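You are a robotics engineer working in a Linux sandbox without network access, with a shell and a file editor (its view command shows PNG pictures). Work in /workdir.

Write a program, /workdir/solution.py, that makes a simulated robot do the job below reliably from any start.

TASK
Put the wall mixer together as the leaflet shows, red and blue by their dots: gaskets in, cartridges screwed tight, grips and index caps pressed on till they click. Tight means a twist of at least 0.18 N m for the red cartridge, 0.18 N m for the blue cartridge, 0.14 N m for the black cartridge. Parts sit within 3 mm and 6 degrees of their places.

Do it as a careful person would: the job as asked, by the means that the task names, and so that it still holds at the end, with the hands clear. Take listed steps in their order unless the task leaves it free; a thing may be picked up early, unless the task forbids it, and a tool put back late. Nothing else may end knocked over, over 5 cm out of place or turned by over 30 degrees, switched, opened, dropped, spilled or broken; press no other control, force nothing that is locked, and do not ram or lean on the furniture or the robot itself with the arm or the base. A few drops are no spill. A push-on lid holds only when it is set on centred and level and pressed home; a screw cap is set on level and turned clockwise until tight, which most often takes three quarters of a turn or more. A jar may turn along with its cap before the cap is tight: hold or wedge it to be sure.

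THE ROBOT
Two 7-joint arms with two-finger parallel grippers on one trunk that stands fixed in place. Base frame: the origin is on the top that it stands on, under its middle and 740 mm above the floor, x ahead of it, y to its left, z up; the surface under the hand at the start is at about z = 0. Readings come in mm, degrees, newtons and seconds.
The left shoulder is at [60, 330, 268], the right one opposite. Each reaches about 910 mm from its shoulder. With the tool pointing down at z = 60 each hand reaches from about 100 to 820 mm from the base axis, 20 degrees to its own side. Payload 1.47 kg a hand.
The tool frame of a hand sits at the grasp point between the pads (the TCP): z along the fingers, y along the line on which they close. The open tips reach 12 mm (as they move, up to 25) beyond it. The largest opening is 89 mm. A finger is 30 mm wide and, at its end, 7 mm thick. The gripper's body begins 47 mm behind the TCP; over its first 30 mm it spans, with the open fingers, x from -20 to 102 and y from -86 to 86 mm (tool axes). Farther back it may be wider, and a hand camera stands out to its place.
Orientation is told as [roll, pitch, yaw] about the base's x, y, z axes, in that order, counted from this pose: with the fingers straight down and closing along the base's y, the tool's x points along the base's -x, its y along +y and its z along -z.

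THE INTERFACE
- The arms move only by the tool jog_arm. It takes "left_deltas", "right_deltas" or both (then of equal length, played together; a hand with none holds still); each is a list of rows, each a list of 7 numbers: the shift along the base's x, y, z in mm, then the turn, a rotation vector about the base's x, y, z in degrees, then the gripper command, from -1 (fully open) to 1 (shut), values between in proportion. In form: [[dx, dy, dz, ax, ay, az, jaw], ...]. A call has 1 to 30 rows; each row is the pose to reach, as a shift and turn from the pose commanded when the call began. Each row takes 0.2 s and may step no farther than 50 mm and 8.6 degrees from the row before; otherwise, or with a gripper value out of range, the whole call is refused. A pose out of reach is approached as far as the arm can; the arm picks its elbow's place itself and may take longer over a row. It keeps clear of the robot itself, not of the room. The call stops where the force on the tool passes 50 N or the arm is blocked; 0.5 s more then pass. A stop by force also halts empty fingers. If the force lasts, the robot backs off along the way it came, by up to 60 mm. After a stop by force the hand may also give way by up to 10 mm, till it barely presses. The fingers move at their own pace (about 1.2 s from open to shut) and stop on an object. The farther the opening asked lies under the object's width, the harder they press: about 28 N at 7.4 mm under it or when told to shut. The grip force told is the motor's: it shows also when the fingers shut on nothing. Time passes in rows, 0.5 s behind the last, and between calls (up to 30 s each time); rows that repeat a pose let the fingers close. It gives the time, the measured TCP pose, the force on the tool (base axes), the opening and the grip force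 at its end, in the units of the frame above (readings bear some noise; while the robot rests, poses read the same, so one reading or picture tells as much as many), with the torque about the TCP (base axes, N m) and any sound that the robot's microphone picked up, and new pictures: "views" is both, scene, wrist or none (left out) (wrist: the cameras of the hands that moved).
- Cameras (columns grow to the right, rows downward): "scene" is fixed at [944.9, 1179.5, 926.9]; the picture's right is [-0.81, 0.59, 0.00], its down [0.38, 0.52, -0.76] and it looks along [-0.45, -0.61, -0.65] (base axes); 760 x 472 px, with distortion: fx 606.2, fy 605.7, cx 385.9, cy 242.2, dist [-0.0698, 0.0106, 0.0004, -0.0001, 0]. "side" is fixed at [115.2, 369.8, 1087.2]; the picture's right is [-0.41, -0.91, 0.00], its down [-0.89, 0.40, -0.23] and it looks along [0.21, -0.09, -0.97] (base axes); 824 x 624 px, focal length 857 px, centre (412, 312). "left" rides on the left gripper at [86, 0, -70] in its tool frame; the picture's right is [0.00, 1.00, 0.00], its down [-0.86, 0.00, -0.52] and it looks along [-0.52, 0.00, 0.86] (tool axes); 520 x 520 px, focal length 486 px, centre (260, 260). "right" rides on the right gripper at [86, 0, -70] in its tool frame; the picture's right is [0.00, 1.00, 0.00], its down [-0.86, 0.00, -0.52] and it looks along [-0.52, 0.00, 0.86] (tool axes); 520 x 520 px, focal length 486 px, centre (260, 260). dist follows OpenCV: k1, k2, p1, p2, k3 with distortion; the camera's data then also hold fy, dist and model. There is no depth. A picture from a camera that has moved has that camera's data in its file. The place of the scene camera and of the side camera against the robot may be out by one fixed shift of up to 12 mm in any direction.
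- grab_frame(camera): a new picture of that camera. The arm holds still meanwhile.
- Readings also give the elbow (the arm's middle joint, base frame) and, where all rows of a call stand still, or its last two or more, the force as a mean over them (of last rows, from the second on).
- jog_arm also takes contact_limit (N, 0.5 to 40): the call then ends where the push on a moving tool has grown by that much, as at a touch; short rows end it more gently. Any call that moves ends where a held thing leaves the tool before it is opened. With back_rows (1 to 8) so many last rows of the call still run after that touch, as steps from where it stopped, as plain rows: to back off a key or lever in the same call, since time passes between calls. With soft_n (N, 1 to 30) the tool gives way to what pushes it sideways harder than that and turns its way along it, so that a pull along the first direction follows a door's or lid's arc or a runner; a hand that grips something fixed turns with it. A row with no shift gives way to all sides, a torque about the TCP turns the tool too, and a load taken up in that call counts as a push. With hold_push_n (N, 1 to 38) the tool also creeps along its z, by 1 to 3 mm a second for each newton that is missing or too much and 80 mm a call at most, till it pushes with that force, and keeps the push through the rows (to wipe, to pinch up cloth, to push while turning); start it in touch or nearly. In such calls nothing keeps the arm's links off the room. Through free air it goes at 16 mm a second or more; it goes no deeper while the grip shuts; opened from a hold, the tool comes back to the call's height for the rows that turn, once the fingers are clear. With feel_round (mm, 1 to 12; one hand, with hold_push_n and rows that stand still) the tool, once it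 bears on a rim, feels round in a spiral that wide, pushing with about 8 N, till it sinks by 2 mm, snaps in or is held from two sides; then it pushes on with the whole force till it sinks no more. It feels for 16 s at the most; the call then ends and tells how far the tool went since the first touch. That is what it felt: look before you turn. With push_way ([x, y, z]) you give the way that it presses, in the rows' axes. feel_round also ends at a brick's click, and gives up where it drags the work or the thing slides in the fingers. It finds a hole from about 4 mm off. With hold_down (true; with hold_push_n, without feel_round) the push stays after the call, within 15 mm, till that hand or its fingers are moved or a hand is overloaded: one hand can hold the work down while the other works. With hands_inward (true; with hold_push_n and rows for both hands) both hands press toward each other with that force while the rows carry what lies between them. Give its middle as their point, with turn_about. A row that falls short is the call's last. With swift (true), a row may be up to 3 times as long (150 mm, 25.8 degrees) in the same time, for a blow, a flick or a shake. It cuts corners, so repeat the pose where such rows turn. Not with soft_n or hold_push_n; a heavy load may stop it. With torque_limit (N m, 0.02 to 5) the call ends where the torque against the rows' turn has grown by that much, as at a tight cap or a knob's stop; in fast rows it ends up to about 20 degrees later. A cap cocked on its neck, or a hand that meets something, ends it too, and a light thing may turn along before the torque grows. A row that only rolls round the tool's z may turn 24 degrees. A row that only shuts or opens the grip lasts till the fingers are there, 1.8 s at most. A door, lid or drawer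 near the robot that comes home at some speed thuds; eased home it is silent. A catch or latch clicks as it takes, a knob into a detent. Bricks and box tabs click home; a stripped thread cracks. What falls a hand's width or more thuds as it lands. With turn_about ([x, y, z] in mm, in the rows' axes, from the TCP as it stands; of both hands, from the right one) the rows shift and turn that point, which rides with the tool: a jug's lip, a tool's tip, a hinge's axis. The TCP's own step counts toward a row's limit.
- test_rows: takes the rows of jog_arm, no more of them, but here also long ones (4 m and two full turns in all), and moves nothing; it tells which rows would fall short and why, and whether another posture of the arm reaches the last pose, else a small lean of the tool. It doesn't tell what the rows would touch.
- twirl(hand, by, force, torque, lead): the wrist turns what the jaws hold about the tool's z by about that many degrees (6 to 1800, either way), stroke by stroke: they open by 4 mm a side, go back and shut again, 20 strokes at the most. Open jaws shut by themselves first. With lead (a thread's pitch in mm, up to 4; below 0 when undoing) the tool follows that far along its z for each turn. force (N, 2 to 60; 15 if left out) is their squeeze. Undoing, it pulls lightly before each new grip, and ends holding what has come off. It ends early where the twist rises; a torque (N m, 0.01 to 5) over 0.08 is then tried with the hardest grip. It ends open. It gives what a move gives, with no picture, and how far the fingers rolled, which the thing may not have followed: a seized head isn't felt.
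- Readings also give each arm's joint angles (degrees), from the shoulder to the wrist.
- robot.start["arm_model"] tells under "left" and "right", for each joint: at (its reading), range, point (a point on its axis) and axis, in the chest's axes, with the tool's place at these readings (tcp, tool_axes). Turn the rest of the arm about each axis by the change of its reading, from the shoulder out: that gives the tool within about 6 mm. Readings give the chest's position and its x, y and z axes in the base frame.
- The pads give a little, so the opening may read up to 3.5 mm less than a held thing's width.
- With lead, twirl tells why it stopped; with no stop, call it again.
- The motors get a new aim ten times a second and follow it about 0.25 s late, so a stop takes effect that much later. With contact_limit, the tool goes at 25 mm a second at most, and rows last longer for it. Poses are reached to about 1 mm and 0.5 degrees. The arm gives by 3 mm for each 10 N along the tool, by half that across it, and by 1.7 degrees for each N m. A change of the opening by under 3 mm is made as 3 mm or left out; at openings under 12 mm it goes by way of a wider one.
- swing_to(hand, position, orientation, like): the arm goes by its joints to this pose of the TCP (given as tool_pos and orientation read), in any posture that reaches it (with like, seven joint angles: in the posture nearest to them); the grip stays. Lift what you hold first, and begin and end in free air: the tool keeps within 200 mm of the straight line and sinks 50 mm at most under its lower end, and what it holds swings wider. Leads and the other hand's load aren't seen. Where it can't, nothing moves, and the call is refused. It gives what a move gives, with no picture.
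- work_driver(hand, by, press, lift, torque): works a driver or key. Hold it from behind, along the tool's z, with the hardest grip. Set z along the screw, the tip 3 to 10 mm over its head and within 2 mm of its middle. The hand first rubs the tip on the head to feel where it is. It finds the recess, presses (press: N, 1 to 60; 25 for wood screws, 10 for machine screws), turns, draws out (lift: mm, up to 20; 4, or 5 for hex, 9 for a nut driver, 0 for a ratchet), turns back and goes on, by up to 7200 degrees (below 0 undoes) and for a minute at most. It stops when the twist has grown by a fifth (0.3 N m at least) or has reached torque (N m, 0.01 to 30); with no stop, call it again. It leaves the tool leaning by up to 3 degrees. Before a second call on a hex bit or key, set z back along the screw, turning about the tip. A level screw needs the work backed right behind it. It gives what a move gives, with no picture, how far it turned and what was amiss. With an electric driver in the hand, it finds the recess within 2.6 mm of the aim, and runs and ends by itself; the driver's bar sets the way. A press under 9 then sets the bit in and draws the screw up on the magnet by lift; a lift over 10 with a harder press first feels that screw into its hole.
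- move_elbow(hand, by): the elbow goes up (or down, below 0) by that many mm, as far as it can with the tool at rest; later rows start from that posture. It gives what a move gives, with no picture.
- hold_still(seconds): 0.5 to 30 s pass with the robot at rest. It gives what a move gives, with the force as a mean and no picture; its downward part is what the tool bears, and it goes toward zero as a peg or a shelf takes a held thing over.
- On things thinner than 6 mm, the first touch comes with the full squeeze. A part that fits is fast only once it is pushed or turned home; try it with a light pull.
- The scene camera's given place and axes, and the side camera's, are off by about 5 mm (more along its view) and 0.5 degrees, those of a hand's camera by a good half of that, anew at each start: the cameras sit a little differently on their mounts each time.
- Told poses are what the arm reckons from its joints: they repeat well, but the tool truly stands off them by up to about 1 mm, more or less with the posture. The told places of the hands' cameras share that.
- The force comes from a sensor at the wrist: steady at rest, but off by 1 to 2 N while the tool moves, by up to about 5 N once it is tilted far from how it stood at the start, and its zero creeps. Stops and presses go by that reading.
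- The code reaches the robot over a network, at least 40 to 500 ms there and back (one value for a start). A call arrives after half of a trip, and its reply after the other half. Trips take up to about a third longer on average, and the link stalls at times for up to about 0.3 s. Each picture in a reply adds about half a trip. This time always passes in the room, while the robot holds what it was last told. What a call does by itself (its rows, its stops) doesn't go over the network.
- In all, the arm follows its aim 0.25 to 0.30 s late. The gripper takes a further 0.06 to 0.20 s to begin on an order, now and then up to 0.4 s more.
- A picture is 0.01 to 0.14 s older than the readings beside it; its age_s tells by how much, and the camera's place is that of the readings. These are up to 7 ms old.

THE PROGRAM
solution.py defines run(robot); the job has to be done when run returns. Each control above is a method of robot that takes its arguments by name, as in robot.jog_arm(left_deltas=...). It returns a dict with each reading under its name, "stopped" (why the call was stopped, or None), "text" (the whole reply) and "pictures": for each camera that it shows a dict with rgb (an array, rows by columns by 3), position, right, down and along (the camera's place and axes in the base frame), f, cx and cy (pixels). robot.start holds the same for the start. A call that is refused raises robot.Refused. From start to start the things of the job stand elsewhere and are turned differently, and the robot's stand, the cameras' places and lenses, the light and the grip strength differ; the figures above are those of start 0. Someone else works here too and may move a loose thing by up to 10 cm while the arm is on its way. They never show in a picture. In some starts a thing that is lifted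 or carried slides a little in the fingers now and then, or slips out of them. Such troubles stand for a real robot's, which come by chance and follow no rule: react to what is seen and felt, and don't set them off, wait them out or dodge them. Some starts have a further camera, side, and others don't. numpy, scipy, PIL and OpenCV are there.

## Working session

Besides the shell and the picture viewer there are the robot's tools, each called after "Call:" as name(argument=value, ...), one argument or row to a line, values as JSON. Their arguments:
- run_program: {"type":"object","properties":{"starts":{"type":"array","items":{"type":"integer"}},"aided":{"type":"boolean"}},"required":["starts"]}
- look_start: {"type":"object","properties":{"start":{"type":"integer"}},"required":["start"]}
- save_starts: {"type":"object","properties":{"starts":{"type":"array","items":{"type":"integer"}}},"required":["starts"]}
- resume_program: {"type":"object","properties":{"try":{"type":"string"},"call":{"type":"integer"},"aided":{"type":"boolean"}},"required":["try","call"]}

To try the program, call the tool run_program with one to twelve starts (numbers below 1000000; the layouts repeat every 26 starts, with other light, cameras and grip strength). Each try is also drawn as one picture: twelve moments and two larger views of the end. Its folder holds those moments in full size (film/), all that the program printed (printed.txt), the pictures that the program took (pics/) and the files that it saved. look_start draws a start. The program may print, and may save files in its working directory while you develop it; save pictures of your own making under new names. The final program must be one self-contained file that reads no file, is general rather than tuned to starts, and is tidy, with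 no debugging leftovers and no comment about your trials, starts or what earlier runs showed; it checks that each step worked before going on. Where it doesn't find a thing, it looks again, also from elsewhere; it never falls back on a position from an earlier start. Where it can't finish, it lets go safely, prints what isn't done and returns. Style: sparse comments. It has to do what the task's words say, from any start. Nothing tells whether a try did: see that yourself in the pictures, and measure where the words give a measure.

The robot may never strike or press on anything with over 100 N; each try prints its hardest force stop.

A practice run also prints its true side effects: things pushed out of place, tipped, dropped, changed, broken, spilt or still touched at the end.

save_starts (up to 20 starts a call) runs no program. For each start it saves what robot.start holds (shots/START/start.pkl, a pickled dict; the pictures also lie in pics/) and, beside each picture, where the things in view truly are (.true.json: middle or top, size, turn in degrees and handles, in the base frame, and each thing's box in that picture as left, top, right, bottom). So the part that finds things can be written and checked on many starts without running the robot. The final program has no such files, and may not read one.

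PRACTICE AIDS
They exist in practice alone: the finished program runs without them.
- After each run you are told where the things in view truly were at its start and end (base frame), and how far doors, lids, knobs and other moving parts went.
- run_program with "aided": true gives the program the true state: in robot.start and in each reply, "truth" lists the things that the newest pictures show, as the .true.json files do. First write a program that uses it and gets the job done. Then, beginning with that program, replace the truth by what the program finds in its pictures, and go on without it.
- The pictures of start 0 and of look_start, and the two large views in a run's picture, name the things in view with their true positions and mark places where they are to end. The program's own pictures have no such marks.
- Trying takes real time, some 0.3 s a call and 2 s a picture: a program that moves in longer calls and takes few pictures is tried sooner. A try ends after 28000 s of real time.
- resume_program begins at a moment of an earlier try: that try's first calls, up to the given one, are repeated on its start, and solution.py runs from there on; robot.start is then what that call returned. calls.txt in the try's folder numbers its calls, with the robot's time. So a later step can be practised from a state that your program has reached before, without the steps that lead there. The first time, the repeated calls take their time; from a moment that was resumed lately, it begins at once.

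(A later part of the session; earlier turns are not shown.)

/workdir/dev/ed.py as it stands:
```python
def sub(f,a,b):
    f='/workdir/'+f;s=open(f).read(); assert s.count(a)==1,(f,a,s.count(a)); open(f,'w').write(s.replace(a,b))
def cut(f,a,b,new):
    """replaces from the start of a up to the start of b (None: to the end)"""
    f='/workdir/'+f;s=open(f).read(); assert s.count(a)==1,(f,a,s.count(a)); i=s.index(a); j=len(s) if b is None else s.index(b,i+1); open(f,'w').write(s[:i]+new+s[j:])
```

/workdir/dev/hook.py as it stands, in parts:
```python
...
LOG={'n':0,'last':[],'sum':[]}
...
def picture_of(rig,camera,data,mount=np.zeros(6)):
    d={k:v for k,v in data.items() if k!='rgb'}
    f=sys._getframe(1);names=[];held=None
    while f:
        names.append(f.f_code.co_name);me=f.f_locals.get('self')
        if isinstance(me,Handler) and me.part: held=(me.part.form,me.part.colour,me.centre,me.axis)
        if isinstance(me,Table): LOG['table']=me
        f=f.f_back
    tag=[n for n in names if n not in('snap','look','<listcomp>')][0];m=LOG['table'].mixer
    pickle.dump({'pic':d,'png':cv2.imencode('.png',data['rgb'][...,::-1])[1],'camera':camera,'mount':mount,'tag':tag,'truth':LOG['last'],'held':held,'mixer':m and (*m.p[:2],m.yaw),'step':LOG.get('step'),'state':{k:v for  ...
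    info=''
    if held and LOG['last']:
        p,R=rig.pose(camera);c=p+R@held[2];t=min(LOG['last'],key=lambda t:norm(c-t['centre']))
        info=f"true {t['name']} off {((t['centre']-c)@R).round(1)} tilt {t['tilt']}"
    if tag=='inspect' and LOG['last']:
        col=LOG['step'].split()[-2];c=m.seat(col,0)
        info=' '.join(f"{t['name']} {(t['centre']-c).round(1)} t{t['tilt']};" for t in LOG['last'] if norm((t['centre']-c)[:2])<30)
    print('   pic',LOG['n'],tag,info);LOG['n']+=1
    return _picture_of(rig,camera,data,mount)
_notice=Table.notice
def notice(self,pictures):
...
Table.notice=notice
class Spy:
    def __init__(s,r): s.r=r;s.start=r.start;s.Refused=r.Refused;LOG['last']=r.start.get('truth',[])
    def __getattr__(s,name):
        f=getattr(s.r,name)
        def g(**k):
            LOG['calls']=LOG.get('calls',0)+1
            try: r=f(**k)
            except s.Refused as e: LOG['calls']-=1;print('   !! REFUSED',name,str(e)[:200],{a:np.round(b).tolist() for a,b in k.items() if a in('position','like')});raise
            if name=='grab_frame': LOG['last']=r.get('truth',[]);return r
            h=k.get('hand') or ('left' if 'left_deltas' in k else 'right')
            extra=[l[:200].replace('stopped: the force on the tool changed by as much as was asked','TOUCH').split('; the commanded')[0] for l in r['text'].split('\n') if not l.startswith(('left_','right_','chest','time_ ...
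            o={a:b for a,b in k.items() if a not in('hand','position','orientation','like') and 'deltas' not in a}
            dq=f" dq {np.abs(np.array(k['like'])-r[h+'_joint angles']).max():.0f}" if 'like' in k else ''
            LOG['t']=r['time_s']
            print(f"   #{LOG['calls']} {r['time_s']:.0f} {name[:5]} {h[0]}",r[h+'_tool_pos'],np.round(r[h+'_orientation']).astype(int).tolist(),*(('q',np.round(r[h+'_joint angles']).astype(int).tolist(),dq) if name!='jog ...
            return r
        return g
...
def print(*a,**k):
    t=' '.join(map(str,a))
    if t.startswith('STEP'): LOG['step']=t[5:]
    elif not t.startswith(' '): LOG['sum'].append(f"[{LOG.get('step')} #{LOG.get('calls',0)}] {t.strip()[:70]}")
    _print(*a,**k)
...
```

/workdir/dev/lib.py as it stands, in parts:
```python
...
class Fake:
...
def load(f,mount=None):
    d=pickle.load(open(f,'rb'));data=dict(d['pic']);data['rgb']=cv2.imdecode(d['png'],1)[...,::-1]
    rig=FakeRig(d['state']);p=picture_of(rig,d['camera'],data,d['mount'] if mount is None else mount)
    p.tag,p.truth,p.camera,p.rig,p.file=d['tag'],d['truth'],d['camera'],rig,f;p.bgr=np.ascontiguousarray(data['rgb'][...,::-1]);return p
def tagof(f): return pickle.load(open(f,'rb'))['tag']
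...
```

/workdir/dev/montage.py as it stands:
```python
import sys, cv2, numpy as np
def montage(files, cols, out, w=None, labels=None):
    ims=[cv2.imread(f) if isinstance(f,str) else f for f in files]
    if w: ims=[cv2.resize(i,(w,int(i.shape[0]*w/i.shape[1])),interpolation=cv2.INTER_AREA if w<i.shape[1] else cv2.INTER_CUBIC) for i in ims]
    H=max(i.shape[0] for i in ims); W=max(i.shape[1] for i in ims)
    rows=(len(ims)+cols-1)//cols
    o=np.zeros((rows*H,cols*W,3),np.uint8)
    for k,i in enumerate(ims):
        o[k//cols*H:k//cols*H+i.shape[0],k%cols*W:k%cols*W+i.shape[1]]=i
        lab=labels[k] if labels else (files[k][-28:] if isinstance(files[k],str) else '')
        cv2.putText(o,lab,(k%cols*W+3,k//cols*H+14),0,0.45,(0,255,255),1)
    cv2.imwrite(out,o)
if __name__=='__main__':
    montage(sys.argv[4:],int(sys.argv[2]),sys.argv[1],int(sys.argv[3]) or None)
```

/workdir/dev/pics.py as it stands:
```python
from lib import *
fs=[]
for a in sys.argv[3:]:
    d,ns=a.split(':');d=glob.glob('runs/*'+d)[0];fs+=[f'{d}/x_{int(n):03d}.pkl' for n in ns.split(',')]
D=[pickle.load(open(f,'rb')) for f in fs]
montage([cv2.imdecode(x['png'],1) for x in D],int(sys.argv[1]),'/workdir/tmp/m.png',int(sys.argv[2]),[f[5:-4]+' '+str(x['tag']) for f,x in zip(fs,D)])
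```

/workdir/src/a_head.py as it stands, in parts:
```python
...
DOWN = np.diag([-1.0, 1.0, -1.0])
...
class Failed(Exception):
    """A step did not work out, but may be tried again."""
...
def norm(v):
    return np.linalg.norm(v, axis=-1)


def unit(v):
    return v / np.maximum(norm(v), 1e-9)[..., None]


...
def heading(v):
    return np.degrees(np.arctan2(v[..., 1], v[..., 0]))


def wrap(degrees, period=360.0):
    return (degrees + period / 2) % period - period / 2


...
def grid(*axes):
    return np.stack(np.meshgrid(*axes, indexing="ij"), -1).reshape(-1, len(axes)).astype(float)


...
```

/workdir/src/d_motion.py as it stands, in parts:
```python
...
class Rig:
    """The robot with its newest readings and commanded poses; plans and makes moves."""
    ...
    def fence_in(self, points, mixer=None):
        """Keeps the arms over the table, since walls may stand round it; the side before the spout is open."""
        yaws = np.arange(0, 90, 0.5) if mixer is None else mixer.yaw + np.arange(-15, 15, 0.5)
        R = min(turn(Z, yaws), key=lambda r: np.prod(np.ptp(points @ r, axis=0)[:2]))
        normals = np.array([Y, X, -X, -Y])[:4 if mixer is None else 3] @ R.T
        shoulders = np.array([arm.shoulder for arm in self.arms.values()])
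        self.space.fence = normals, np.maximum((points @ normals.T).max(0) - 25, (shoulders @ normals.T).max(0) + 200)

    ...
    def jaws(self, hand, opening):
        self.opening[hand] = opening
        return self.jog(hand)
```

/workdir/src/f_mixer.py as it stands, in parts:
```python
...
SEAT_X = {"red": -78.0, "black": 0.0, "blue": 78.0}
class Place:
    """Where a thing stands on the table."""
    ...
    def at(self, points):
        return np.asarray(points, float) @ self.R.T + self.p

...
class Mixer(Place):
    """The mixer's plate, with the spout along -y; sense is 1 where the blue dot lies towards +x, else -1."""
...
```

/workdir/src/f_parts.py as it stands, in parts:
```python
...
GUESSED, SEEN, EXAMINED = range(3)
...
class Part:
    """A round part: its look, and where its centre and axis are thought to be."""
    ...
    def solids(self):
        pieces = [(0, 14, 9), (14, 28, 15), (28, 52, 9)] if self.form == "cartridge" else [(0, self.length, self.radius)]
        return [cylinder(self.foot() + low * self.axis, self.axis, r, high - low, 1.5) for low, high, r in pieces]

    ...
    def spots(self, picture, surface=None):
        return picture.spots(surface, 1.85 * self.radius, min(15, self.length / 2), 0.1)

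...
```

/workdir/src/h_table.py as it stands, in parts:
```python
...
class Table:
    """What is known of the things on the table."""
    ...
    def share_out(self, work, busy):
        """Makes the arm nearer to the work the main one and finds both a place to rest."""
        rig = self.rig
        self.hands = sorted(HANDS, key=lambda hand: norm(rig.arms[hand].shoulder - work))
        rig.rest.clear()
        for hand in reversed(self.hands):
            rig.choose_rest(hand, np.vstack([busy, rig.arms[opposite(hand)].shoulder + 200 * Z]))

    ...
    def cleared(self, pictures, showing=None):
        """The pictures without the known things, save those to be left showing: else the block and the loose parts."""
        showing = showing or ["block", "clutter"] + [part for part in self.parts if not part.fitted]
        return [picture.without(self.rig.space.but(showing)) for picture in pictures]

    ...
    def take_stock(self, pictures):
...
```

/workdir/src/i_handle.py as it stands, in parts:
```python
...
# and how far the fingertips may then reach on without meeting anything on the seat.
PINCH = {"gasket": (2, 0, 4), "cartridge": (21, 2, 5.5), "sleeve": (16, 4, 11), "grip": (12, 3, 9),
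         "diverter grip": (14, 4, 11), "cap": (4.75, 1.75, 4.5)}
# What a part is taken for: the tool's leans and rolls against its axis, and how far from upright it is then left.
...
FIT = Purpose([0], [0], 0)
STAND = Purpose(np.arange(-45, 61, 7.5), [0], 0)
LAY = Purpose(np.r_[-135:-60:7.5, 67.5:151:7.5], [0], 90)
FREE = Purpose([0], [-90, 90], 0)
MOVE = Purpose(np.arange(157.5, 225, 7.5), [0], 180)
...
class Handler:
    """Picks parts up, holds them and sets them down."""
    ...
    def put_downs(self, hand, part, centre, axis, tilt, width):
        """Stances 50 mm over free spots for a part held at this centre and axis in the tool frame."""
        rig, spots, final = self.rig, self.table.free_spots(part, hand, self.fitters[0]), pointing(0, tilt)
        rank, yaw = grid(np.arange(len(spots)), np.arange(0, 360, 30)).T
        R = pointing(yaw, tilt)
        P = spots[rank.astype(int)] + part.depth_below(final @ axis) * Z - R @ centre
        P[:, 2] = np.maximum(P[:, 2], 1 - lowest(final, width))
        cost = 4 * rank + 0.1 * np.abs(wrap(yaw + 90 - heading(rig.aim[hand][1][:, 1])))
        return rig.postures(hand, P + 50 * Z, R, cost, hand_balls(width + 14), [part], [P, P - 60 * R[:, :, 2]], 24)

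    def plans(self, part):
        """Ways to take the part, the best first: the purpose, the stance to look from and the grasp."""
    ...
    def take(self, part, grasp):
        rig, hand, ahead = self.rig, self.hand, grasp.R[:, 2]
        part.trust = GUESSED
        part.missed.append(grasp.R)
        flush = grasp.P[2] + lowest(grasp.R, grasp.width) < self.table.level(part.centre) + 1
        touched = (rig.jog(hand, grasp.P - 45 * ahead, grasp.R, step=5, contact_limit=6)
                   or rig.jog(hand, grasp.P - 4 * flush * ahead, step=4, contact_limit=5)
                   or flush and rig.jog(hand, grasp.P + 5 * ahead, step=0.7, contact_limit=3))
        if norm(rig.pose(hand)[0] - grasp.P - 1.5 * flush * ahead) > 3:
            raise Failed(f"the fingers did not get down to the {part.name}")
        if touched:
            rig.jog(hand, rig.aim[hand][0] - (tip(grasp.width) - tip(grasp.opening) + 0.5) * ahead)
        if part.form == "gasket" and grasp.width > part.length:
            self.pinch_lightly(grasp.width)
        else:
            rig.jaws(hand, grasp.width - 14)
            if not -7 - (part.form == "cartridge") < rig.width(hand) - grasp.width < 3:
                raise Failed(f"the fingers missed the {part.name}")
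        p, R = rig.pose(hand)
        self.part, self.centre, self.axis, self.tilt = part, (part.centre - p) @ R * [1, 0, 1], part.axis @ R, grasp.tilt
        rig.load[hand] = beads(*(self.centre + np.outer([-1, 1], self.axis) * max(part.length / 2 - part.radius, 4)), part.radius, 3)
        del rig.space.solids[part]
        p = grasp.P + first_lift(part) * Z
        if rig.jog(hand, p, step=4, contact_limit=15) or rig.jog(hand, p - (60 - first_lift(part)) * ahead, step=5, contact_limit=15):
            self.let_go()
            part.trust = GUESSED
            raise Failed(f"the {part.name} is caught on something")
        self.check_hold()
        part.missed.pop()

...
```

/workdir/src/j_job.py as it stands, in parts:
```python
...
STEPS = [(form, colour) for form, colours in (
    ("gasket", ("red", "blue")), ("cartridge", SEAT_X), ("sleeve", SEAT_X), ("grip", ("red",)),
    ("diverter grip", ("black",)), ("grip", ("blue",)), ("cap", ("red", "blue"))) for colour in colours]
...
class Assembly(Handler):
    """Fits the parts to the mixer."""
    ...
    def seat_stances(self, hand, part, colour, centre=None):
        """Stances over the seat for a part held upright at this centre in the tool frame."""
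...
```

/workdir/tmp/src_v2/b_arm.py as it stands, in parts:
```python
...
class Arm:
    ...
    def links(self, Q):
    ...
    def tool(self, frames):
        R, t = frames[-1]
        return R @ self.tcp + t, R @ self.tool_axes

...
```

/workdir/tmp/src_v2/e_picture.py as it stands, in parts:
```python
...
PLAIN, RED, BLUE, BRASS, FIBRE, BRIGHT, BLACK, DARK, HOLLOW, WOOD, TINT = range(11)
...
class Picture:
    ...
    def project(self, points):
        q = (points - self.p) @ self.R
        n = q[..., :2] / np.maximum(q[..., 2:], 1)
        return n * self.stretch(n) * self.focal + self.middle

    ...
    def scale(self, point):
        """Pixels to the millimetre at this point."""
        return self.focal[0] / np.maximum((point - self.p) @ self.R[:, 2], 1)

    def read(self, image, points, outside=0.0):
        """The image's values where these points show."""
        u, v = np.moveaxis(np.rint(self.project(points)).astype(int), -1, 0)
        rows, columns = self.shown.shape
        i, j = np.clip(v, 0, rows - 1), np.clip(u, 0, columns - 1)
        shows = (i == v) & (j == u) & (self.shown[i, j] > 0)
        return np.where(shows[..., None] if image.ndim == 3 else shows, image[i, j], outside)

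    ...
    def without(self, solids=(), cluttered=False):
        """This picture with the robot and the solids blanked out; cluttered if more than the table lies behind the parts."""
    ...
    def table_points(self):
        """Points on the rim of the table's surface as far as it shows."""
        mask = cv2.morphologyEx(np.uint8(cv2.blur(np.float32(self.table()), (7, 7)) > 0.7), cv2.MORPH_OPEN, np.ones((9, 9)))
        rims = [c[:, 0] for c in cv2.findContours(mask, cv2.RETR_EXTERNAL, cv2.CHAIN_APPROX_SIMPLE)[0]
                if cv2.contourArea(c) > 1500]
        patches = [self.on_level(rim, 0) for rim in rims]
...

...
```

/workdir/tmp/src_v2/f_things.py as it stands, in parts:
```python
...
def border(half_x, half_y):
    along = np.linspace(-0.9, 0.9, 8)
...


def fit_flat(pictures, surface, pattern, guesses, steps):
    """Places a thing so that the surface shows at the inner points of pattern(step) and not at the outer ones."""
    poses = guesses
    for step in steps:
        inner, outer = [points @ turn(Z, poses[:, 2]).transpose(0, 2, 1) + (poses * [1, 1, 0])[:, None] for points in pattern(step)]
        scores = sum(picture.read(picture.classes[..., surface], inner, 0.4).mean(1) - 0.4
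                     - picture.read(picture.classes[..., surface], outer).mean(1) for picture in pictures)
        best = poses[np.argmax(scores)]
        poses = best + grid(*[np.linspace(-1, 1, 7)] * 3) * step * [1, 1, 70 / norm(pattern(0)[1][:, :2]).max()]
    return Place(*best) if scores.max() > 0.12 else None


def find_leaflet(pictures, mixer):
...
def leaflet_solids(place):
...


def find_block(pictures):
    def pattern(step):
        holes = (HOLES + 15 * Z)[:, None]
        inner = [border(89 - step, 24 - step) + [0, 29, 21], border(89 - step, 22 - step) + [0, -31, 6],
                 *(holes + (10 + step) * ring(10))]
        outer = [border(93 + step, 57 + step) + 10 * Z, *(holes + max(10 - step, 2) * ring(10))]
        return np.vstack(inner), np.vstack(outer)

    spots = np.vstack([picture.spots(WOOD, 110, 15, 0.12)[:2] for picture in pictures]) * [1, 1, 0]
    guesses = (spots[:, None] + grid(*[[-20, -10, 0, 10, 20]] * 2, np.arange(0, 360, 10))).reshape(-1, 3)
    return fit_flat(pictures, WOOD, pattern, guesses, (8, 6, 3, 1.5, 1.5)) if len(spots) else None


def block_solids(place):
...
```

```bash
cd /workdir && PYTHONPATH=dev python3 - <<'E'
from ed import *
sub('src/i_handle.py','''< 3:
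                raise Failed(f"the fingers missed''','''< 3:
                rig.jaws(hand, grasp.opening)
                raise Failed(f"the fingers missed''')
cut('dev/hook.py','_notice=Table.notice','class Spy','''_put=Table.put
def put(self,part,centre,axis=Z,trust=SEEN):
    old=part.centre;_put(self,part,centre,axis,trust);info=''
    if LOG['last'] and sys._getframe(1).f_code.co_name in('confirm','examine'):
        t=min(LOG['last'],key=lambda t:norm(centre-t['centre']));info=f"true {t['name']} off {(t['centre']-centre).round(1)} tilt {t['tilt']}"
    print('   put',sys._getframe(1).f_code.co_name,part.name,centre.round(1),axis.round(2),'new' if old is None else 'moved %.1f'%norm(centre-old),info)
Table.put=put
_approach=Handler.approach
def approach(self,part):
    t=time.process_time();purpose,g=_approach(self,part)
    if g: print('   PLAN',self.hand,{id(FIT):'fit',id(STAND):'stand',id(LAY):'lay',id(FREE):'free',id(MOVE):'move'}[id(purpose)],'pitch,bank',np.degrees(np.arcsin(g.R[2,:2])).round(),'tilt',g.tilt,'held',((part.centre-g.P)@g.R).round(1),'spare %.0f cost %.0f red %.0f cpu %.1f'%(g.opening-g.width,g.cost,part.redness,time.process_time()-t))
    else: print('unconfirmed',part.name)
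    return purpose,g
Handler.approach=approach
''')
sub('dev/hook.py',"""if tag=='inspect' and""","""if tag=='fasten' and""")
sub('dev/hook.py',"""'time_s','stops so far'))""","""'time_s','stops so far','head pan'))""")
sub('dev/hook.py',"{t.strip()[:70]}","{t.strip().split(' seat: ')[-1].replace('; trying again','')[:70]}")
E
cat >> dev/lib.py <<'E'
RUNS={0:'025_start0',**{n:f'026_start{n}' for n in range(1,9)},**{n:f'027_start{n}' for n in range(9,16)}}
def surveyed(n,run=None):
    """the Table as explore leaves it, from recorded pictures"""
    f=f'/workdir/tmp/survey_{run or n}.pkl'
    rig=Rig(Fake(n%26 if n%26<16 else 0));T=Table(rig,[Part(form, colour if form in ("cartridge", "diverter grip", "cap") else "") for form, colour in STEPS])
    if not os.path.exists(f):
        fs=sorted(glob.glob(f'/workdir/runs/{run or RUNS[n]}/x_*.pkl'))[:22]
        D=[pickle.load(open(x,'rb')) for x in fs];last=next(d for d in D if np.any(d['mount']))
        T.mixer=Mixer(*last['mixer']);S=rig.space.solids;S['mixer']=T.mixer.solids()
        rim=load(fs[0]).without().table_points()
        pics=[load(x,last['mount']) for x,d in zip(fs,D) if d['tag']=='sweep'][:8]
        S['leaflet']=leaflet_solids(find_leaflet(T.cleared(pics),T.mixer));T.take_stock(pics)
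        pickle.dump((last['mixer'],rim,S['leaflet'],(*T.block.p[:2],T.block.yaw),T.bare,[(p.centre,p.axis,p.redness) for p in T.parts]),open(f,'wb'))
    m,rim,leaf,block,T.bare,parts=pickle.load(open(f,'rb'));S=rig.space.solids
    T.mixer=Mixer(*m);T.block=Place(*block);S.update(mixer=T.mixer.solids(),leaflet=leaf,block=block_solids(T.block));rig.fence_in(rim,T.mixer)
    for p,(c,a,r) in zip(T.parts,parts):
        if c is not None: T.put(p,c,a);p.redness=r
    T.share_out(T.mixer.p, T.mixer.at(grid([-450, -225, 0, 225, 450], [-200, 100], [350])))
    return T
def goto(rig,hand,q,width=None):
    (p,),(R,)=rig.arms[hand].tool(rig.arms[hand].links(np.array([q])))
    rig.now.update({hand+'_joint angles':q,hand+'_tool_pos':p,hand+'_orientation':Rotation.from_matrix(R@DOWN).as_euler('xyz',degrees=True)});rig.aim[hand]=p,R
    if width: rig.now[hand+'_grip_width']=width
NAMES={id(FIT):'fit',id(STAND):'stand',id(LAY):'lay',id(FREE):'free',id(MOVE):'move'}
def describe(part,plan):
    pu,s,g=plan
    return f"{s.hand[0]} {NAMES[id(pu)]} p/b {np.degrees(np.arcsin(g.R[2,:2])).round()} tilt {g.tilt} held {((part.centre-g.P)@g.R).round()} spare {g.opening-g.width:.0f} cost {s.cost:.0f} q {s.q.round().astype(int)}"
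E
cat > dev/t_plan.py <<'E'
from lib import *
for n in map(int,sys.argv[1:]):
    T=surveyed(n);A=Assembly(T);print('LAYOUT',n,T.hands[0],[[h[0] for h in T.hands if any(A.seat_stances(h,T.parts[-1],c))] for c in SEAT_X],'bare',T.bare.sum())
    for p in T.parts:
        if p.centre is None: print('  ',p.name,'not seen');continue
        t=time.time();plan=next(A.plans(p),None)
        if not plan or plan[0] is not FIT or plan[1].cost>15 or plan[1].hand!=T.hands[0]: print('  ',p.name,p.centre.round(),plan and describe(p,plan),'%.1fs'%(time.time()-t))
E
(./py dev/t_plan.py 0 1 2 3 4 5 6 7 > tmp/a.txt 2>&1 & ./py dev/t_plan.py 8 9 10 11 12 13 14 15 > tmp/b.txt 2>&1; wait); cat tmp/a.txt tmp/b.txt | sed 's/\.\([] ]\)/\1/g' | tr -s ' '
```

```text
Traceback (most recent call last):
 File "/workdir/dev/t_plan.py", line 3, in <module>
 T=surveyed(n);A=Assembly(T);print('LAYOUT',n,T.hands[0],[[h[0] for h in T.hands if any(A.seat_stances(h,T.parts[-1],c))] for c in SEAT_X],'bare',T.bare.sum())
 File "/workdir/dev/lib.py", line 59, in surveyed
 D=[pickle.load(open(x,'rb')) for x in fs];last=next(d for d in D if np.any(d['mount']))
 ~~~~^^^^^^^^^^^^^^^^^^^^^^^^^^^^^^^^^^^^
StopIteration
LAYOUT 8 left [['l'], ['l'], ['l', 'r']] bare 339
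 red cartridge [589 300 14] l stand p/b [-43 0] tilt 60.0 held [ 5 0 19] spare 14 cost 52 q [-27 36 12 97 35 69 48] 0.2s
 black cartridge [678 481 14] l stand p/b [54 0] tilt -45.0 held [-10 -0 14] spare 14 cost 64 q [-76 58 64 137 17 -40 -69] 0.2s
 blue cartridge [630 375 14] l lay p/b [5 0] tilt -7.5 held [-5 -0 14] spare 14 cost -9 q [ -5 24 0 109 1 42 -11] 0.3s
 grip [158 274 15] l stand p/b [-15 0] tilt -15.0 held [ 0 0 16] spare 14 cost 29 q [ 86 -17 -62 155 169 -48 -144] 0.7s
LAYOUT 9 right [['r'], ['r'], ['r']] bare 293
 gasket [ 106 -202 20] r fit p/b [0 0] tilt 0.0 held [ 0 0 21] spare 10 cost 36 q [120 -34 -33 164 156 -48 94] 0.1s
 gasket [ 120 -134 20] r fit p/b [0 0] tilt 0.0 held [ 0 0 21] spare 10 cost 34 q [ 24 -15 41 150 -165 -42 54] 0.1s
 red cartridge [ 377 -261 16] r lay p/b [0 0] tilt 7.5 held [-11 0 13] spare 14 cost -0 q [ 13 -13 0 154 0 39 -10] 0.3s
 black cartridge [ 359 -155 13] r stand p/b [-45 0] tilt 60.0 held [ 5 -0 19] spare 14 cost 57 q [ 63 21 -7 121 -28 76 -27] 0.1s
 blue cartridge [ 295 -157 14] r lay p/b [3 0] tilt -7.5 held [-5 -0 14] spare 14 cost -7 q [ 36 -24 0 165 2 36 -19] 0.3s
 sleeve [ 202 -481 16] r fit p/b [0 0] tilt 0.0 held [ 0 0 25] spare 6 cost 67 q [-105 -17 48 150 -161 -43 168] 0.1s
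 red cap [ 24 -82 5] r stand p/b [60 0] tilt 60.0 held [-12 -0 23] spare 9 cost 103 q [-136 43 -28 157 144 -36 -7] 0.3s
LAYOUT 10 left [['l'], ['l'], ['l']] bare 273
 red cartridge [371 493 32] l fit p/b [0 0] tilt 0.0 held [ 0 0 19] spare 8 cost 16 q [-28 -13 0 150 0 43 137] 0.1s
 black cartridge [454 340 13] l lay p/b [-14 -14] tilt 7.5 held [ 6 -0 22] spare 6 cost 48 q [-14 12 4 123 13 61 76] 0.3s
 blue cartridge [615 510 14] l lay p/b [-4 0] tilt 7.5 held [ 5 0 14] spare 14 cost -11 q [-19 32 0 94 1 58 20] 0.3s
 sleeve [102 -25 16] l fit p/b [0 0] tilt 0.0 held [-11 -0 17] spare 6 cost 44 q [ 82 -8 0 148 0 39 37] 0.0s
 grip [131 144 15] l stand p/b [7 0] tilt 7.5 held [ 0 0 12] spare 14 cost 7 q [131 -23 -37 160 147 -40 -88] 0.6s
Traceback (most recent call last):
 File "/workdir/dev/t_plan.py", line 3, in <module>
 T=surveyed(n);A=Assembly(T);print('LAYOUT',n,T.hands[0],[[h[0] for h in T.hands if any(A.seat_stances(h,T.parts[-1],c))] for c in SEAT_X],'bare',T.bare.sum())
 File "/workdir/dev/lib.py", line 64, in surveyed
 pickle.dump((last['mixer'],rim,S['leaflet'],(*T.block.p[:2],T.block.yaw),T.bare,[(p.centre,p.axis,p.redness) for p in T.parts]),open(f,'wb'))
 ^^^^^^^^^
AttributeError: 'NoneType' object has no attribute 'p'
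```

```bash
cd /workdir && ./py dev/pics.py 4 330 027_start11:2,3,4,5,6,7,8,9; ls runs/025_start0 runs/02[234]_start0 | head -30; grep -h "^   pic" runs/027_start11/printed.txt | head -18 | tr '\n' ' '
```

```text
runs/022_start0:
calls.txt
film
film.png
pics
printed.txt
solution.py
x_000.pkl
x_001.pkl
x_002.pkl
x_003.pkl
x_004.pkl
x_005.pkl
x_006.pkl
x_007.pkl
x_008.pkl
x_009.pkl
x_010.pkl
x_011.pkl
x_012.pkl
x_013.pkl
x_014.pkl
x_015.pkl
x_016.pkl
x_017.pkl
x_018.pkl
x_019.pkl
x_020.pkl
x_021.pkl
x_022.pkl
   pic 0 explore     pic 1 explore     pic 2 sweep     pic 3 sweep     pic 4 sweep     pic 5 sweep     pic 6 sweep     pic 7 sweep     pic 8 sweep     pic 9 sweep     pic 10 calibrate     pic 11 calibrate     pic 12 calibrate     pic 13 calibrate     pic 14 calibrate     pic 15 calibrate     pic 16 sweep     pic 17 sweep  
```

View /workdir/tmp/m.png

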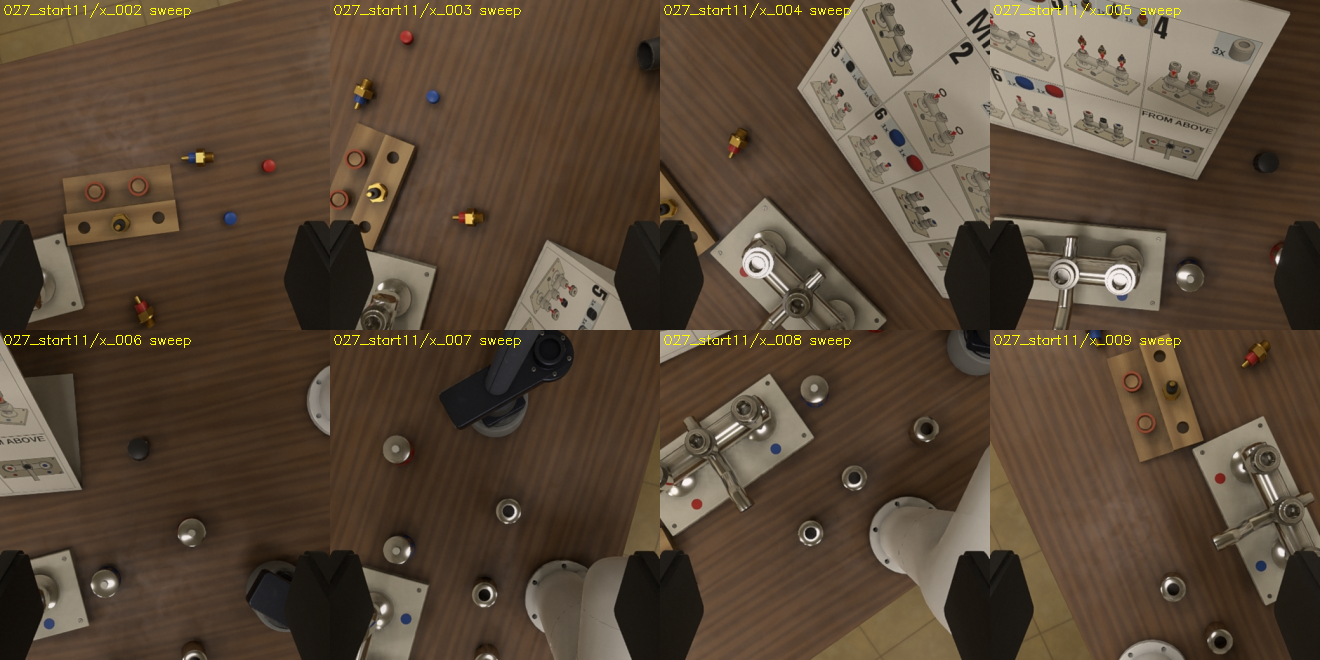

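```bash
cd /workdir && sed -i "s/0:'025_start0'/0:'022_start0'/" dev/lib.py && rm tmp/survey_11.pkl; cat > tmp/t.py <<'E'
from lib import *
for d in sorted(glob.glob('runs/020_*'))+['runs/'+r for r in RUNS.values()]:
    rows=[]
    for f in sorted(glob.glob(d+'/x_*.pkl'))[1:12]:
        if tagof(f)!='sweep': continue
        p=load(f).without()
        for t in p.truth:
            if 'block' in t['name']:
                b=Place(*t['centre'][:2],t['yaw']);pts=b.at(np.vstack([border(84,19)+[0,29,21],border(84,17)+[0,-31,6]]));out=b.at(border(110,75))
                ok=p.read(p.shown,pts)>0;o=p.read(p.shown,out)>0
                if ok.mean()>.7: rows.append('%s w%.2f b%.2f o%.2f'%(np.median(p.read(p.tone,pts)[ok],0).round(2),p.read(p.classes[...,WOOD],pts)[ok].mean(),p.read(p.classes[...,BRASS],pts)[ok].mean(),p.read(p.classes[...,WOOD],out)[o].mean()))
    print(d[5:],' | '.join(rows[:3]))
E
./py tmp/t.py
```

```text
020_start27 
020_start28 
020_start29 
020_start30 
020_start31 
020_start32 
020_start33 
020_start35 
020_start36 
020_start38 
020_start39 
020_start40 
022_start0 [-0.03  0.09  0.21] w0.75 b0.00 o0.00 | [-0.02  0.08  0.15] w0.72 b0.00 o0.00
026_start1 [-0.05  0.1   0.32] w0.93 b0.00 o0.00 | [-0.06  0.05  0.34] w0.80 b0.00 o0.01
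026_start2 [-0.06  0.05  0.36] w0.86 b0.00 o0.00 | [-0.04  0.1   0.26] w0.72 b0.00 o0.00
026_start3 [-0.03  0.1   0.11] w0.63 b0.00 o0.00 | [-0.03  0.07  0.26] w0.65 b0.00 o0.00
026_start4 [-0.06  0.05  0.27] w0.83 b0.01 o0.00 | [-0.02  0.1   0.14] w0.75 b0.00 o0.00
026_start5 [-0.05  0.08  0.24] w0.87 b0.00 o0.00
026_start6 [-0.02  0.14  0.17] w0.80 b0.00 o0.00 | [-0.04  0.12  0.33] w0.77 b0.00 o0.00
026_start7 [-0.06  0.05  0.33] w0.86 b0.00 o0.00 | [-0.02  0.12  0.27] w0.90 b0.00 o0.00
026_start8 [-0.03  0.1   0.22] w0.90 b0.00 o0.00 | [-0.06  0.04  0.41] w0.73 b0.00 o0.00
027_start9 [-0.02  0.09  0.29] w0.66 b0.00 o0.00
027_start10 [-0.06  0.06  0.28] w0.88 b0.00 o0.00 | [-0.01  0.13  0.05] w0.55 b0.00 o0.00
027_start11 [-0.02  0.11  0.19] w0.84 b0.00 o0.00
027_start12 [-0.04  0.05  0.28] w0.73 b0.01 o0.00
027_start13 [-0.04  0.06  0.26] w0.74 b0.00 o0.00 | [-0.03  0.1   0.26] w0.83 b0.00 o0.00
027_start14 [-0.06  0.05  0.32] w0.74 b0.00 o0.00 | [-0.02  0.12  0.11] w0.61 b0.00 o0.02
027_start15 [-0.05  0.08  0.16] w0.73 b0.00 o0.00 | [-0.04  0.11  0.28] w0.89 b0.00 o0.01rm: cannot remove 'tmp/survey_11.pkl': No such file or directory
```

```bash
cd /workdir && cat > dev/t_block.py <<'E'
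from lib import *
import lib
def sweeps(d):
    fs=sorted(glob.glob(f'{d}/x_*.pkl'))[:22]
    D=[pickle.load(open(x,'rb')) for x in fs];last=next(d for d in D if np.any(d['mount']))
    rig=Rig(Fake(0));T=Table(rig,[]);T.mixer=Mixer(*last['mixer']);S=rig.space.solids;S['mixer']=T.mixer.solids()
    pics=[load(x,last['mount']) for x,d in zip(fs,D) if d['tag']=='sweep'][:8]
    tr={t['name']:t for p in pics for t in p.truth};l=tr['wall mixer leaflet']
    S['leaflet']=leaflet_solids(Place(*l['centre'][:2],l['yaw']))
    return T,pics,tr
if __name__=='__main__':
  for d in sys.argv[1:] or ['runs/'+r for r in RUNS.values()]:
    T,pics,tr=sweeps(d);t=tr['cartridge block'];P=T.cleared(pics);t0=time.time();b=find_block(P)
    print(d,[(p.spots(WOOD,110,15,0.12)[:2]-t['centre'])[:,:2].round().tolist() for p in P],b and ((b.p-t['centre'])[:2].round(1),round(wrap(b.yaw-t['yaw']),1)),'%.1fs'%(time.time()-t0))
E
sed -i 's/^        best = poses\[np.argmax(scores)\]/&; print(best.round(),scores.max().round(2),end=" ")/' src/f_things.py; ./py dev/t_block.py runs/027_start11 runs/027_start10 runs/027_start9 runs/027_start12;  sed -i 's/; print(best.round.*//' src/f_things.py
```

```text
[230. 684.  50.] 0.09 [227. 681.  46.] 0.11 [227. 675.  45.] 0.07 [225. 676.  45.] 0.05 [225. 677.  44.] 0.05 runs/027_start11 [[[32.0, 22.0], [-131.0, 306.0]], [[37.0, 13.0]], [], [], [], [[-657.0, -238.0]], [[-412.0, 51.0]], [[-253.0, 190.0], [-452.0, 7.0]]] None 0.8s
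[414. 543. 210.] 0.97 [411. 549. 210.] 1.07 [409. 547. 209.] 0.94 [410. 547. 209.] 0.79 [410. 547. 208.] 0.82 runs/027_start10 [[[24.0, 6.0], [-87.0, 291.0]], [[26.0, 2.0]], [[-33.0, -39.0]], [], [], [[-689.0, -310.0]], [[-293.0, 61.0]], [[-229.0, 172.0], [-388.0, -27.0]]] (array([0.3, 0.3]), np.float64(0.4)) 0.8s
[ 141. -176.  260.] 0.78 [ 138. -176.  262.] 0.82 [ 138. -174.  259.] 0.79 [ 138. -173.  260.] 0.6 [ 139. -173.  259.] 0.62 runs/027_start9 [[[22.0, 8.0], [-253.0, 315.0]], [], [[19.0, -52.0]], [], [], [[-273.0, -512.0], [-267.0, -666.0]], [[-266.0, -381.0], [-264.0, -183.0]], [[17.0, 33.0], [-225.0, 66.0]]] (array([-0.1,  1.2]), np.float64(-0.5)) 1.0s
[474. 540. 200.] 0.94 [468. 546. 202.] 1.04 [470. 542. 200.] 0.76 [469. 544. 201.] 0.58 [470. 544. 201.] 0.58 runs/027_start12 [[[-27.0, -13.0], [-106.0, 252.0]], [[-15.0, -3.0]], [], [], [], [[-630.0, -275.0]], [[-388.0, 6.0]], [[-230.0, 137.0], [-32.0, -16.0]]] (array([0.8, 1.2]), np.float64(-0.6)) 0.7s
```

```bash
cd /workdir && PYTHONPATH=dev python3 - <<'E'
from ed import *
sub('src/f_things.py','grid(*[[-20, -10, 0, 10, 20]] * 2,','grid(*[np.arange(-48, 49, 12)] * 2,')
f='src/i_handle.py'
sub(f,'np.arange(-45, 61, 7.5)','np.arange(-45, 76, 7.5)')
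sub(f,'67.5:151:7.5','82.5:151:7.5')
sub(f,'''        cost = 4 * rank + 0.1 * np.abs(wrap(yaw + 90 - heading(rig.aim[hand][1][:, 1])))
''','''        inward = unit((rig.arms[self.fitters[0]].shoulder - P) * [1, 1, 0])
        cost = 4 * rank + 0.1 * np.abs(wrap(yaw + 90 - heading(rig.aim[hand][1][:, 1]))) - 50 * (R @ axis * inward).sum(1)
''')
E
(./py dev/t_plan.py 0 1 2 3 4 5 6 7 > tmp/a.txt 2>&1 & ./py dev/t_plan.py 8 9 10 11 12 13 14 15 > tmp/b.txt 2>&1; wait); cat tmp/a.txt tmp/b.txt | sed 's/\.\([] ]\)/\1/g;s/ cartridge/C/;s/held.*spare/sp/;s/p.b //;s/\[\[.*\]\]//' | tr -s ' '
```

```text
LAYOUT 0 left bare 327
 redC [512 385 14] l stand [-34 0] tilt 67.5 sp 8 cost 80 q [ 22 18 -10 121 -35 58 -48] 0.2s
 blackC [416 433 32] l fit [0 0] tilt 0.0 sp 8 cost 16 q [-16 -9 0 146 0 43 119] 0.1s
 blueC [712 387 14] l stand [-35 0] tilt 67.5 sp 14 cost 45 q [-26 58 11 57 25 78 65] 0.2s
 sleeve [261 297 16] l fit [0 0] tilt 0.0 sp 13 cost 36 q [ 53 -16 -37 153 165 -41 -2] 0.1s
 sleeve [109 12 16] l fit [0 0] tilt 0.0 sp 12 cost 15 q [ 80 -18 0 158 0 40 125] 0.1s
LAYOUT 1 right bare 298
 gasket [ 213 -123 20] r fit [0 0] tilt 0.0 sp 10 cost 17 q [ 54 -33 0 168 0 46 -141] 0.1s
 redC [ 290 -195 15] r free [-30 3] tilt 0.0 sp 8 cost 65 q [ 56 -5 -5 146 -22 64 -22] 0.2s
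 blackC [354 -94 14] r lay [6 0] tilt -7.5 sp 14 cost -11 q [ 34 -4 2 145 9 41 -114] 0.4s
 blueC [ 448 -158 14] r lay [-4 0] tilt 7.5 sp 14 cost -9 q [ 23 5 0 134 1 45 12] 0.3s
 sleeve [ 157 -328 16] l stand [30 0] tilt 30.0 sp 7 cost 57 q [ 60 29 17 109 33 25 -75] 3.0s
LAYOUT 2 right bare 300
 gasket [ 658 -278 20] r fit [0 0] tilt 0.0 sp 9 cost 16 q [ 5 32 0 93 0 55 140] 0.1s
 redC [ 542 -384 14] r lay [ 3 15] tilt 0.0 sp 6 cost 67 q [-13 24 2 104 6 65 125] 0.3s
 blackC [ 589 -428 14] r lay [-6 0] tilt 7.5 sp 14 cost -10 q [-10 27 0 102 0 58 -3] 0.4s
 blueC [ 641 -524 14] r stand [-32 0] tilt 67.5 sp 14 cost 49 q [-46 22 29 130 28 -1 133] 0.2s
LAYOUT 3 right bare 297
 gasket [159 -98 20] r fit [0 0] tilt 0.0 sp 9 cost 22 q [ 67 -35 0 169 0 46 67] 0.1s
 gasket [ 121 -158 20] r fit [0 0] tilt 0.0 sp 9 cost 38 q [123 -22 -41 155 159 -44 -81] 0.1s
 redC [ 337 -185 14] r lay [3 0] tilt -7.5 sp 10 cost 11 q [ 27 -18 0 160 2 35 -27] 0.3s
 blackC [ 187 -157 32] r fit [0 0] tilt 0.0 sp 8 cost 42 q [ 4 -15 43 148 -166 -44 140] 0.1s
 blueC [351 -77 14] r stand [-33 0] tilt 67.5 sp 14 cost 44 q [ 47 29 -1 102 -5 83 -8] 0.2s
LAYOUT 4 left bare 293
 gasket [267 496 20] l fit [0 0] tilt 0.0 sp 10 cost 15 q [-39 -31 0 167 0 45 81] 0.1s
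 redC [446 404 14] l stand [-34 0] tilt 67.5 sp 14 cost 45 q [-25 3 -7 142 46 50 48] 0.2s
 blackC [332 488 32] l fit [0 0] tilt 0.0 sp 8 cost 17 q [-30 -21 0 157 0 44 105] 0.1s
 blueC [552 525 14] l stand [-34 0] tilt 67.5 sp 14 cost 49 q [ 2 35 -9 95 -27 69 -49] 0.2s
 sleeve [ 34 223 16] l stand [-22 0] tilt -22.5 sp 14 cost 39 q [ -16 -14 97 149 -161 -54 169] 1.1s
 sleeve [143 146 16] l stand [7 0] tilt 7.5 sp 14 cost 6 q [125 -24 -36 159 148 -41 -94] 0.8s
 grip [75 52 15] l stand [-30 0] tilt -30.0 sp 13 cost 26 q [ 54 -17 5 161 39 53 45] 0.6s
LAYOUT 5 left bare 332
 redC [457 400 13] l lay [ -0 -14] tilt -22.5 sp 6 cost 56 q [-15 11 1 124 5 59 104] 0.3s
 blackC not seen
 blueC [599 535 14] l stand [-38 0] tilt 60.0 sp 6 cost 97 q [-48 36 12 95 34 63 59] 0.2s
 sleeve [267 285 16] l stand [-7 0] tilt -7.5 sp 13 cost 5 q [ 65 -24 -36 159 151 -38 54] 0.7s
LAYOUT 6 right bare 312
 gasket [ 136 -162 20] r fit [0 0] tilt 0.0 sp 10 cost 33 q [118 -22 -41 155 160 -44 -71] 0.1s
 gasket [ 175 -104 20] r fit [0 0] tilt 0.0 sp 10 cost 21 q [ 63 -35 0 168 0 46 78] 0.1s
 redC [ 379 -203 14] r lay [-4 0] tilt 7.5 sp 13 cost 2 q [ 20 -12 1 155 6 35 120] 0.3s
 blackC [334 -97 14] r stand [-33 0] tilt 67.5 sp 11 cost 52 q [ 9 -6 8 152 50 48 49] 0.2s
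 blueC [442 -1 14] r stand [-34 0] tilt 67.5 sp 14 cost 49 q [ 71 18 -14 124 -43 47 -59] 0.2s
 black diverter grip [ 197 -497 14] r stand [-7 0] tilt -7.5 sp 14 cost 2 q [ 5 -53 -55 165 -47 70 6] 0.7s
LAYOUT 7 left bare 318
 redC [485 561 32] l fit [0 0] tilt 0.0 sp 8 cost 16 q [-29 11 0 123 0 47 121] 0.1s
 blackC [497 434 16] l stand [-15 -15] tilt 67.5 sp 7 cost 92 q [-32 0 12 144 38 28 139] 0.2s
 blueC [637 549 14] l stand [-36 0] tilt 67.5 sp 11 cost 55 q [-49 32 16 104 40 45 72] 0.2s
LAYOUT 8 left bare 339
 redC [589 300 14] l stand [-36 0] tilt 67.5 sp 14 cost 47 q [-23 31 11 102 31 64 53] 0.2s
 blackC [678 481 14] l stand [-32 0] tilt 67.5 sp 14 cost 48 q [-35 24 22 125 20 1 142] 0.2s
 blueC [630 375 14] l lay [5 0] tilt -7.5 sp 14 cost -9 q [ -5 24 0 109 1 42 -11] 0.4s
 grip [158 274 15] l stand [-15 0] tilt -15.0 sp 14 cost 29 q [ 86 -17 -62 155 169 -48 -144] 0.7s
LAYOUT 9 right bare 293
 gasket [ 106 -202 20] r fit [0 0] tilt 0.0 sp 10 cost 36 q [120 -34 -33 164 156 -48 94] 0.1s
 gasket [ 120 -134 20] r fit [0 0] tilt 0.0 sp 10 cost 34 q [ 24 -15 41 150 -165 -42 54] 0.1s
 redC [ 377 -261 16] r lay [0 0] tilt 7.5 sp 14 cost -0 q [ 13 -13 0 154 0 39 -10] 0.3s
 blackC [ 359 -155 13] r stand [-38 0] tilt 67.5 sp 14 cost 51 q [ 60 14 -7 127 -27 69 -30] 0.2s
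 blueC [ 295 -157 14] r stand [-33 0] tilt 67.5 sp 14 cost 67 q [ 61 -34 -36 168 160 -11 -10] 0.2s
 sleeve [ 202 -481 16] r fit [0 0] tilt 0.0 sp 6 cost 67 q [-105 -17 48 150 -161 -43 168] 0.1s
 red cap [ 24 -82 5] r stand [60 0] tilt 60.0 sp 9 cost 103 q [-136 43 -28 157 144 -36 -7] 0.3s
LAYOUT 10 left bare 273
 redC [371 493 32] l fit [0 0] tilt 0.0 sp 8 cost 16 q [-28 -13 0 150 0 43 137] 0.1s
 blackC [454 340 13] l lay [-14 -14] tilt 7.5 sp 6 cost 48 q [-14 12 4 123 13 61 76] 0.3s
 blueC [615 510 14] l lay [-4 0] tilt 7.5 sp 14 cost -11 q [-19 32 0 94 1 58 20] 0.3s
 sleeve [102 -25 16] l fit [0 0] tilt 0.0 sp 6 cost 44 q [ 82 -8 0 148 0 39 37] 0.0s
 grip [131 144 15] l stand [7 0] tilt 7.5 sp 14 cost 7 q [131 -23 -37 160 147 -40 -88] 0.7s
LAYOUT 11 left bare 324
 redC [614 354 14] l stand [-35 0] tilt 67.5 sp 13 cost 52 q [-36 14 31 134 72 12 77] 0.2s
 blackC [511 461 32] l fit [0 0] tilt 0.0 sp 8 cost 16 q [-16 8 0 126 0 46 149] 0.1s
 blueC [564 613 14] l stand [-35 0] tilt 67.5 sp 14 cost 52 q [-19 16 -5 142 20 -12 169] 0.2s
LAYOUT 12 left bare 309
 redC [589 371 14] l stand [-33 0] tilt 67.5 sp 14 cost 49 q [ 21 29 -11 105 -31 60 -55] 0.2s
 blackC [481 516 32] l fit [0 0] tilt 0.0 sp 8 cost 16 q [-24 7 0 128 0 45 126] 0.1s
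 blueC [536 539 32] l fit [0 0] tilt 0.0 sp 8 cost 16 q [-24 17 0 114 0 49 111] 0.1s
 sleeve [226 180 16] l fit [0 0] tilt 0.0 sp 11 cost 21 q [ 87 -58 -51 171 -47 64 139] 0.1s
LAYOUT 13 right bare 292
 gasket [ 129 -185 20] r fit [0 0] tilt 0.0 sp 9 cost 38 q [ 117 -28 -38 160 156 -46 -125] 0.1s
 gasket [ 99 -124 20] r fit [0 0] tilt 0.0 sp 9 cost 41 q [ 30 -14 42 149 -166 -43 0] 0.1s
 redC [ 318 -172 14] r stand [-34 0] tilt 67.5 sp 12 cost 43 q [ 34 16 0 121 -2 77 -2] 0.2s
 blackC [184 -67 14] None 0.1s
 blueC [269 -84 14] r stand [-32 0] tilt 67.5 sp 14 cost 45 q [ 75 8 -6 133 -23 66 -29] 0.2s
 sleeve [ 182 -395 16] r fit [0 0] tilt 0.0 sp 12 cost 22 q [ 21 -31 -35 164 155 -45 -97] 0.1s
LAYOUT 14 left bare 334
 redC [577 306 14] l lay [5 0] tilt -7.5 sp 14 cost -9 q [ 2 16 0 121 1 39 -14] 0.3s
 blackC [633 498 14] l lay [5 0] tilt -7.5 sp 14 cost -13 q [-14 35 -1 90 -4 58 130] 0.3s
 blueC [751 419 14] l lay [4 0] tilt -7.5 sp 14 cost -12 q [ -6 60 -1 46 -2 76 132] 0.3s
 black diverter grip [127 239 14] l stand [-15 0] tilt -15.0 sp 14 cost 23 q [109 -11 -28 158 165 -47 169] 0.8s
 red cap [767 653 5] l stand [15 0] tilt 15.0 sp 14 cost 30 q [-24 60 -1 51 -1 54 7] 0.3s
LAYOUT 15 left bare 313
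 redC [531 330 14] l lay [ 5 -15] tilt -7.5 sp 6 cost 56 q [-10 20 3 111 10 61 144] 0.3s
 blackC [649 365 14] l stand [-32 0] tilt 67.5 sp 14 cost 50 q [ 24 24 -18 117 -43 33 -80] 0.2s
 blueC [714 515 14] l stand [-32 0] tilt 67.5 sp 14 cost 50 q [ 7 37 -16 96 -33 37 -91] 0.2s
 sleeve [277 276 16] l fit [0 0] tilt 0.0 sp 6 cost 69 q [ -54 -16 58 147 -160 -43 169] 0.1s
```

```bash
cd /workdir && cat > dev/near.py <<'E'
from lib import *
# ./py dev/near.py run:x,y ...   crops of pictures that show the point
ims=[];labs=[]
for a in sys.argv[1:]:
    d,xy=a.split(':');pt=np.array([*map(float,xy.split(',')),12]);k=0
    for f in sorted(glob.glob(f'runs/{d}/x_*.pkl'))[1:24]:
        p=load(f);px=p.project(pt)
        if np.abs(px-260).max()<235 and k<4:
            h=int(75*p.scale(pt));c=np.int32(px);im=cv2.copyMakeBorder(p.bgr,h,h,h,h,0)[c[1]:c[1]+2*h,c[0]:c[0]+2*h]
            ims.append(cv2.resize(np.uint8(np.clip(im*1.3,0,255)),(260,260),interpolation=cv2.INTER_CUBIC));labs.append(f[5:-4]);k+=1
            if k==1: print([(t['name'],t['centre'],t['yaw'],t['tilt']) for t in p.truth if norm(pt-t['centre'])<110])
montage(ims,4,'tmp/m.png',None,labs)
E
./py dev/near.py 027_start13:184,-67 026_start5:599,535 026_start1:290,-195
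```

```text
[('fibre gasket', [99.0, -123.0, 20.0], -64.0, 0), ('red index cap', [249.0, 4.0, 5.0], 113.0, 0), ('blue cartridge', [269.0, -83.0, 13.0], 113.0, 100), ('black cartridge', [184.0, -67.0, 13.0], 85.0, 100), ('cartridge block', [138.0, -144.0, 11.0], -64.0, 0)]
[('fibre gasket', [501.0, 575.0, 20.0], -126.0, 0), ('red index cap', [638.0, 461.0, 5.0], 37.0, 0), ('blue cartridge', [600.0, 534.0, 14.0], 37.0, 93), ('cartridge block', [502.0, 532.0, 11.0], -126.0, 0)]
[('fibre gasket', [212.0, -123.0, 20.0], -90.0, 0), ('red cartridge', [287.0, -194.0, 15.0], 93.0, 92)]
```

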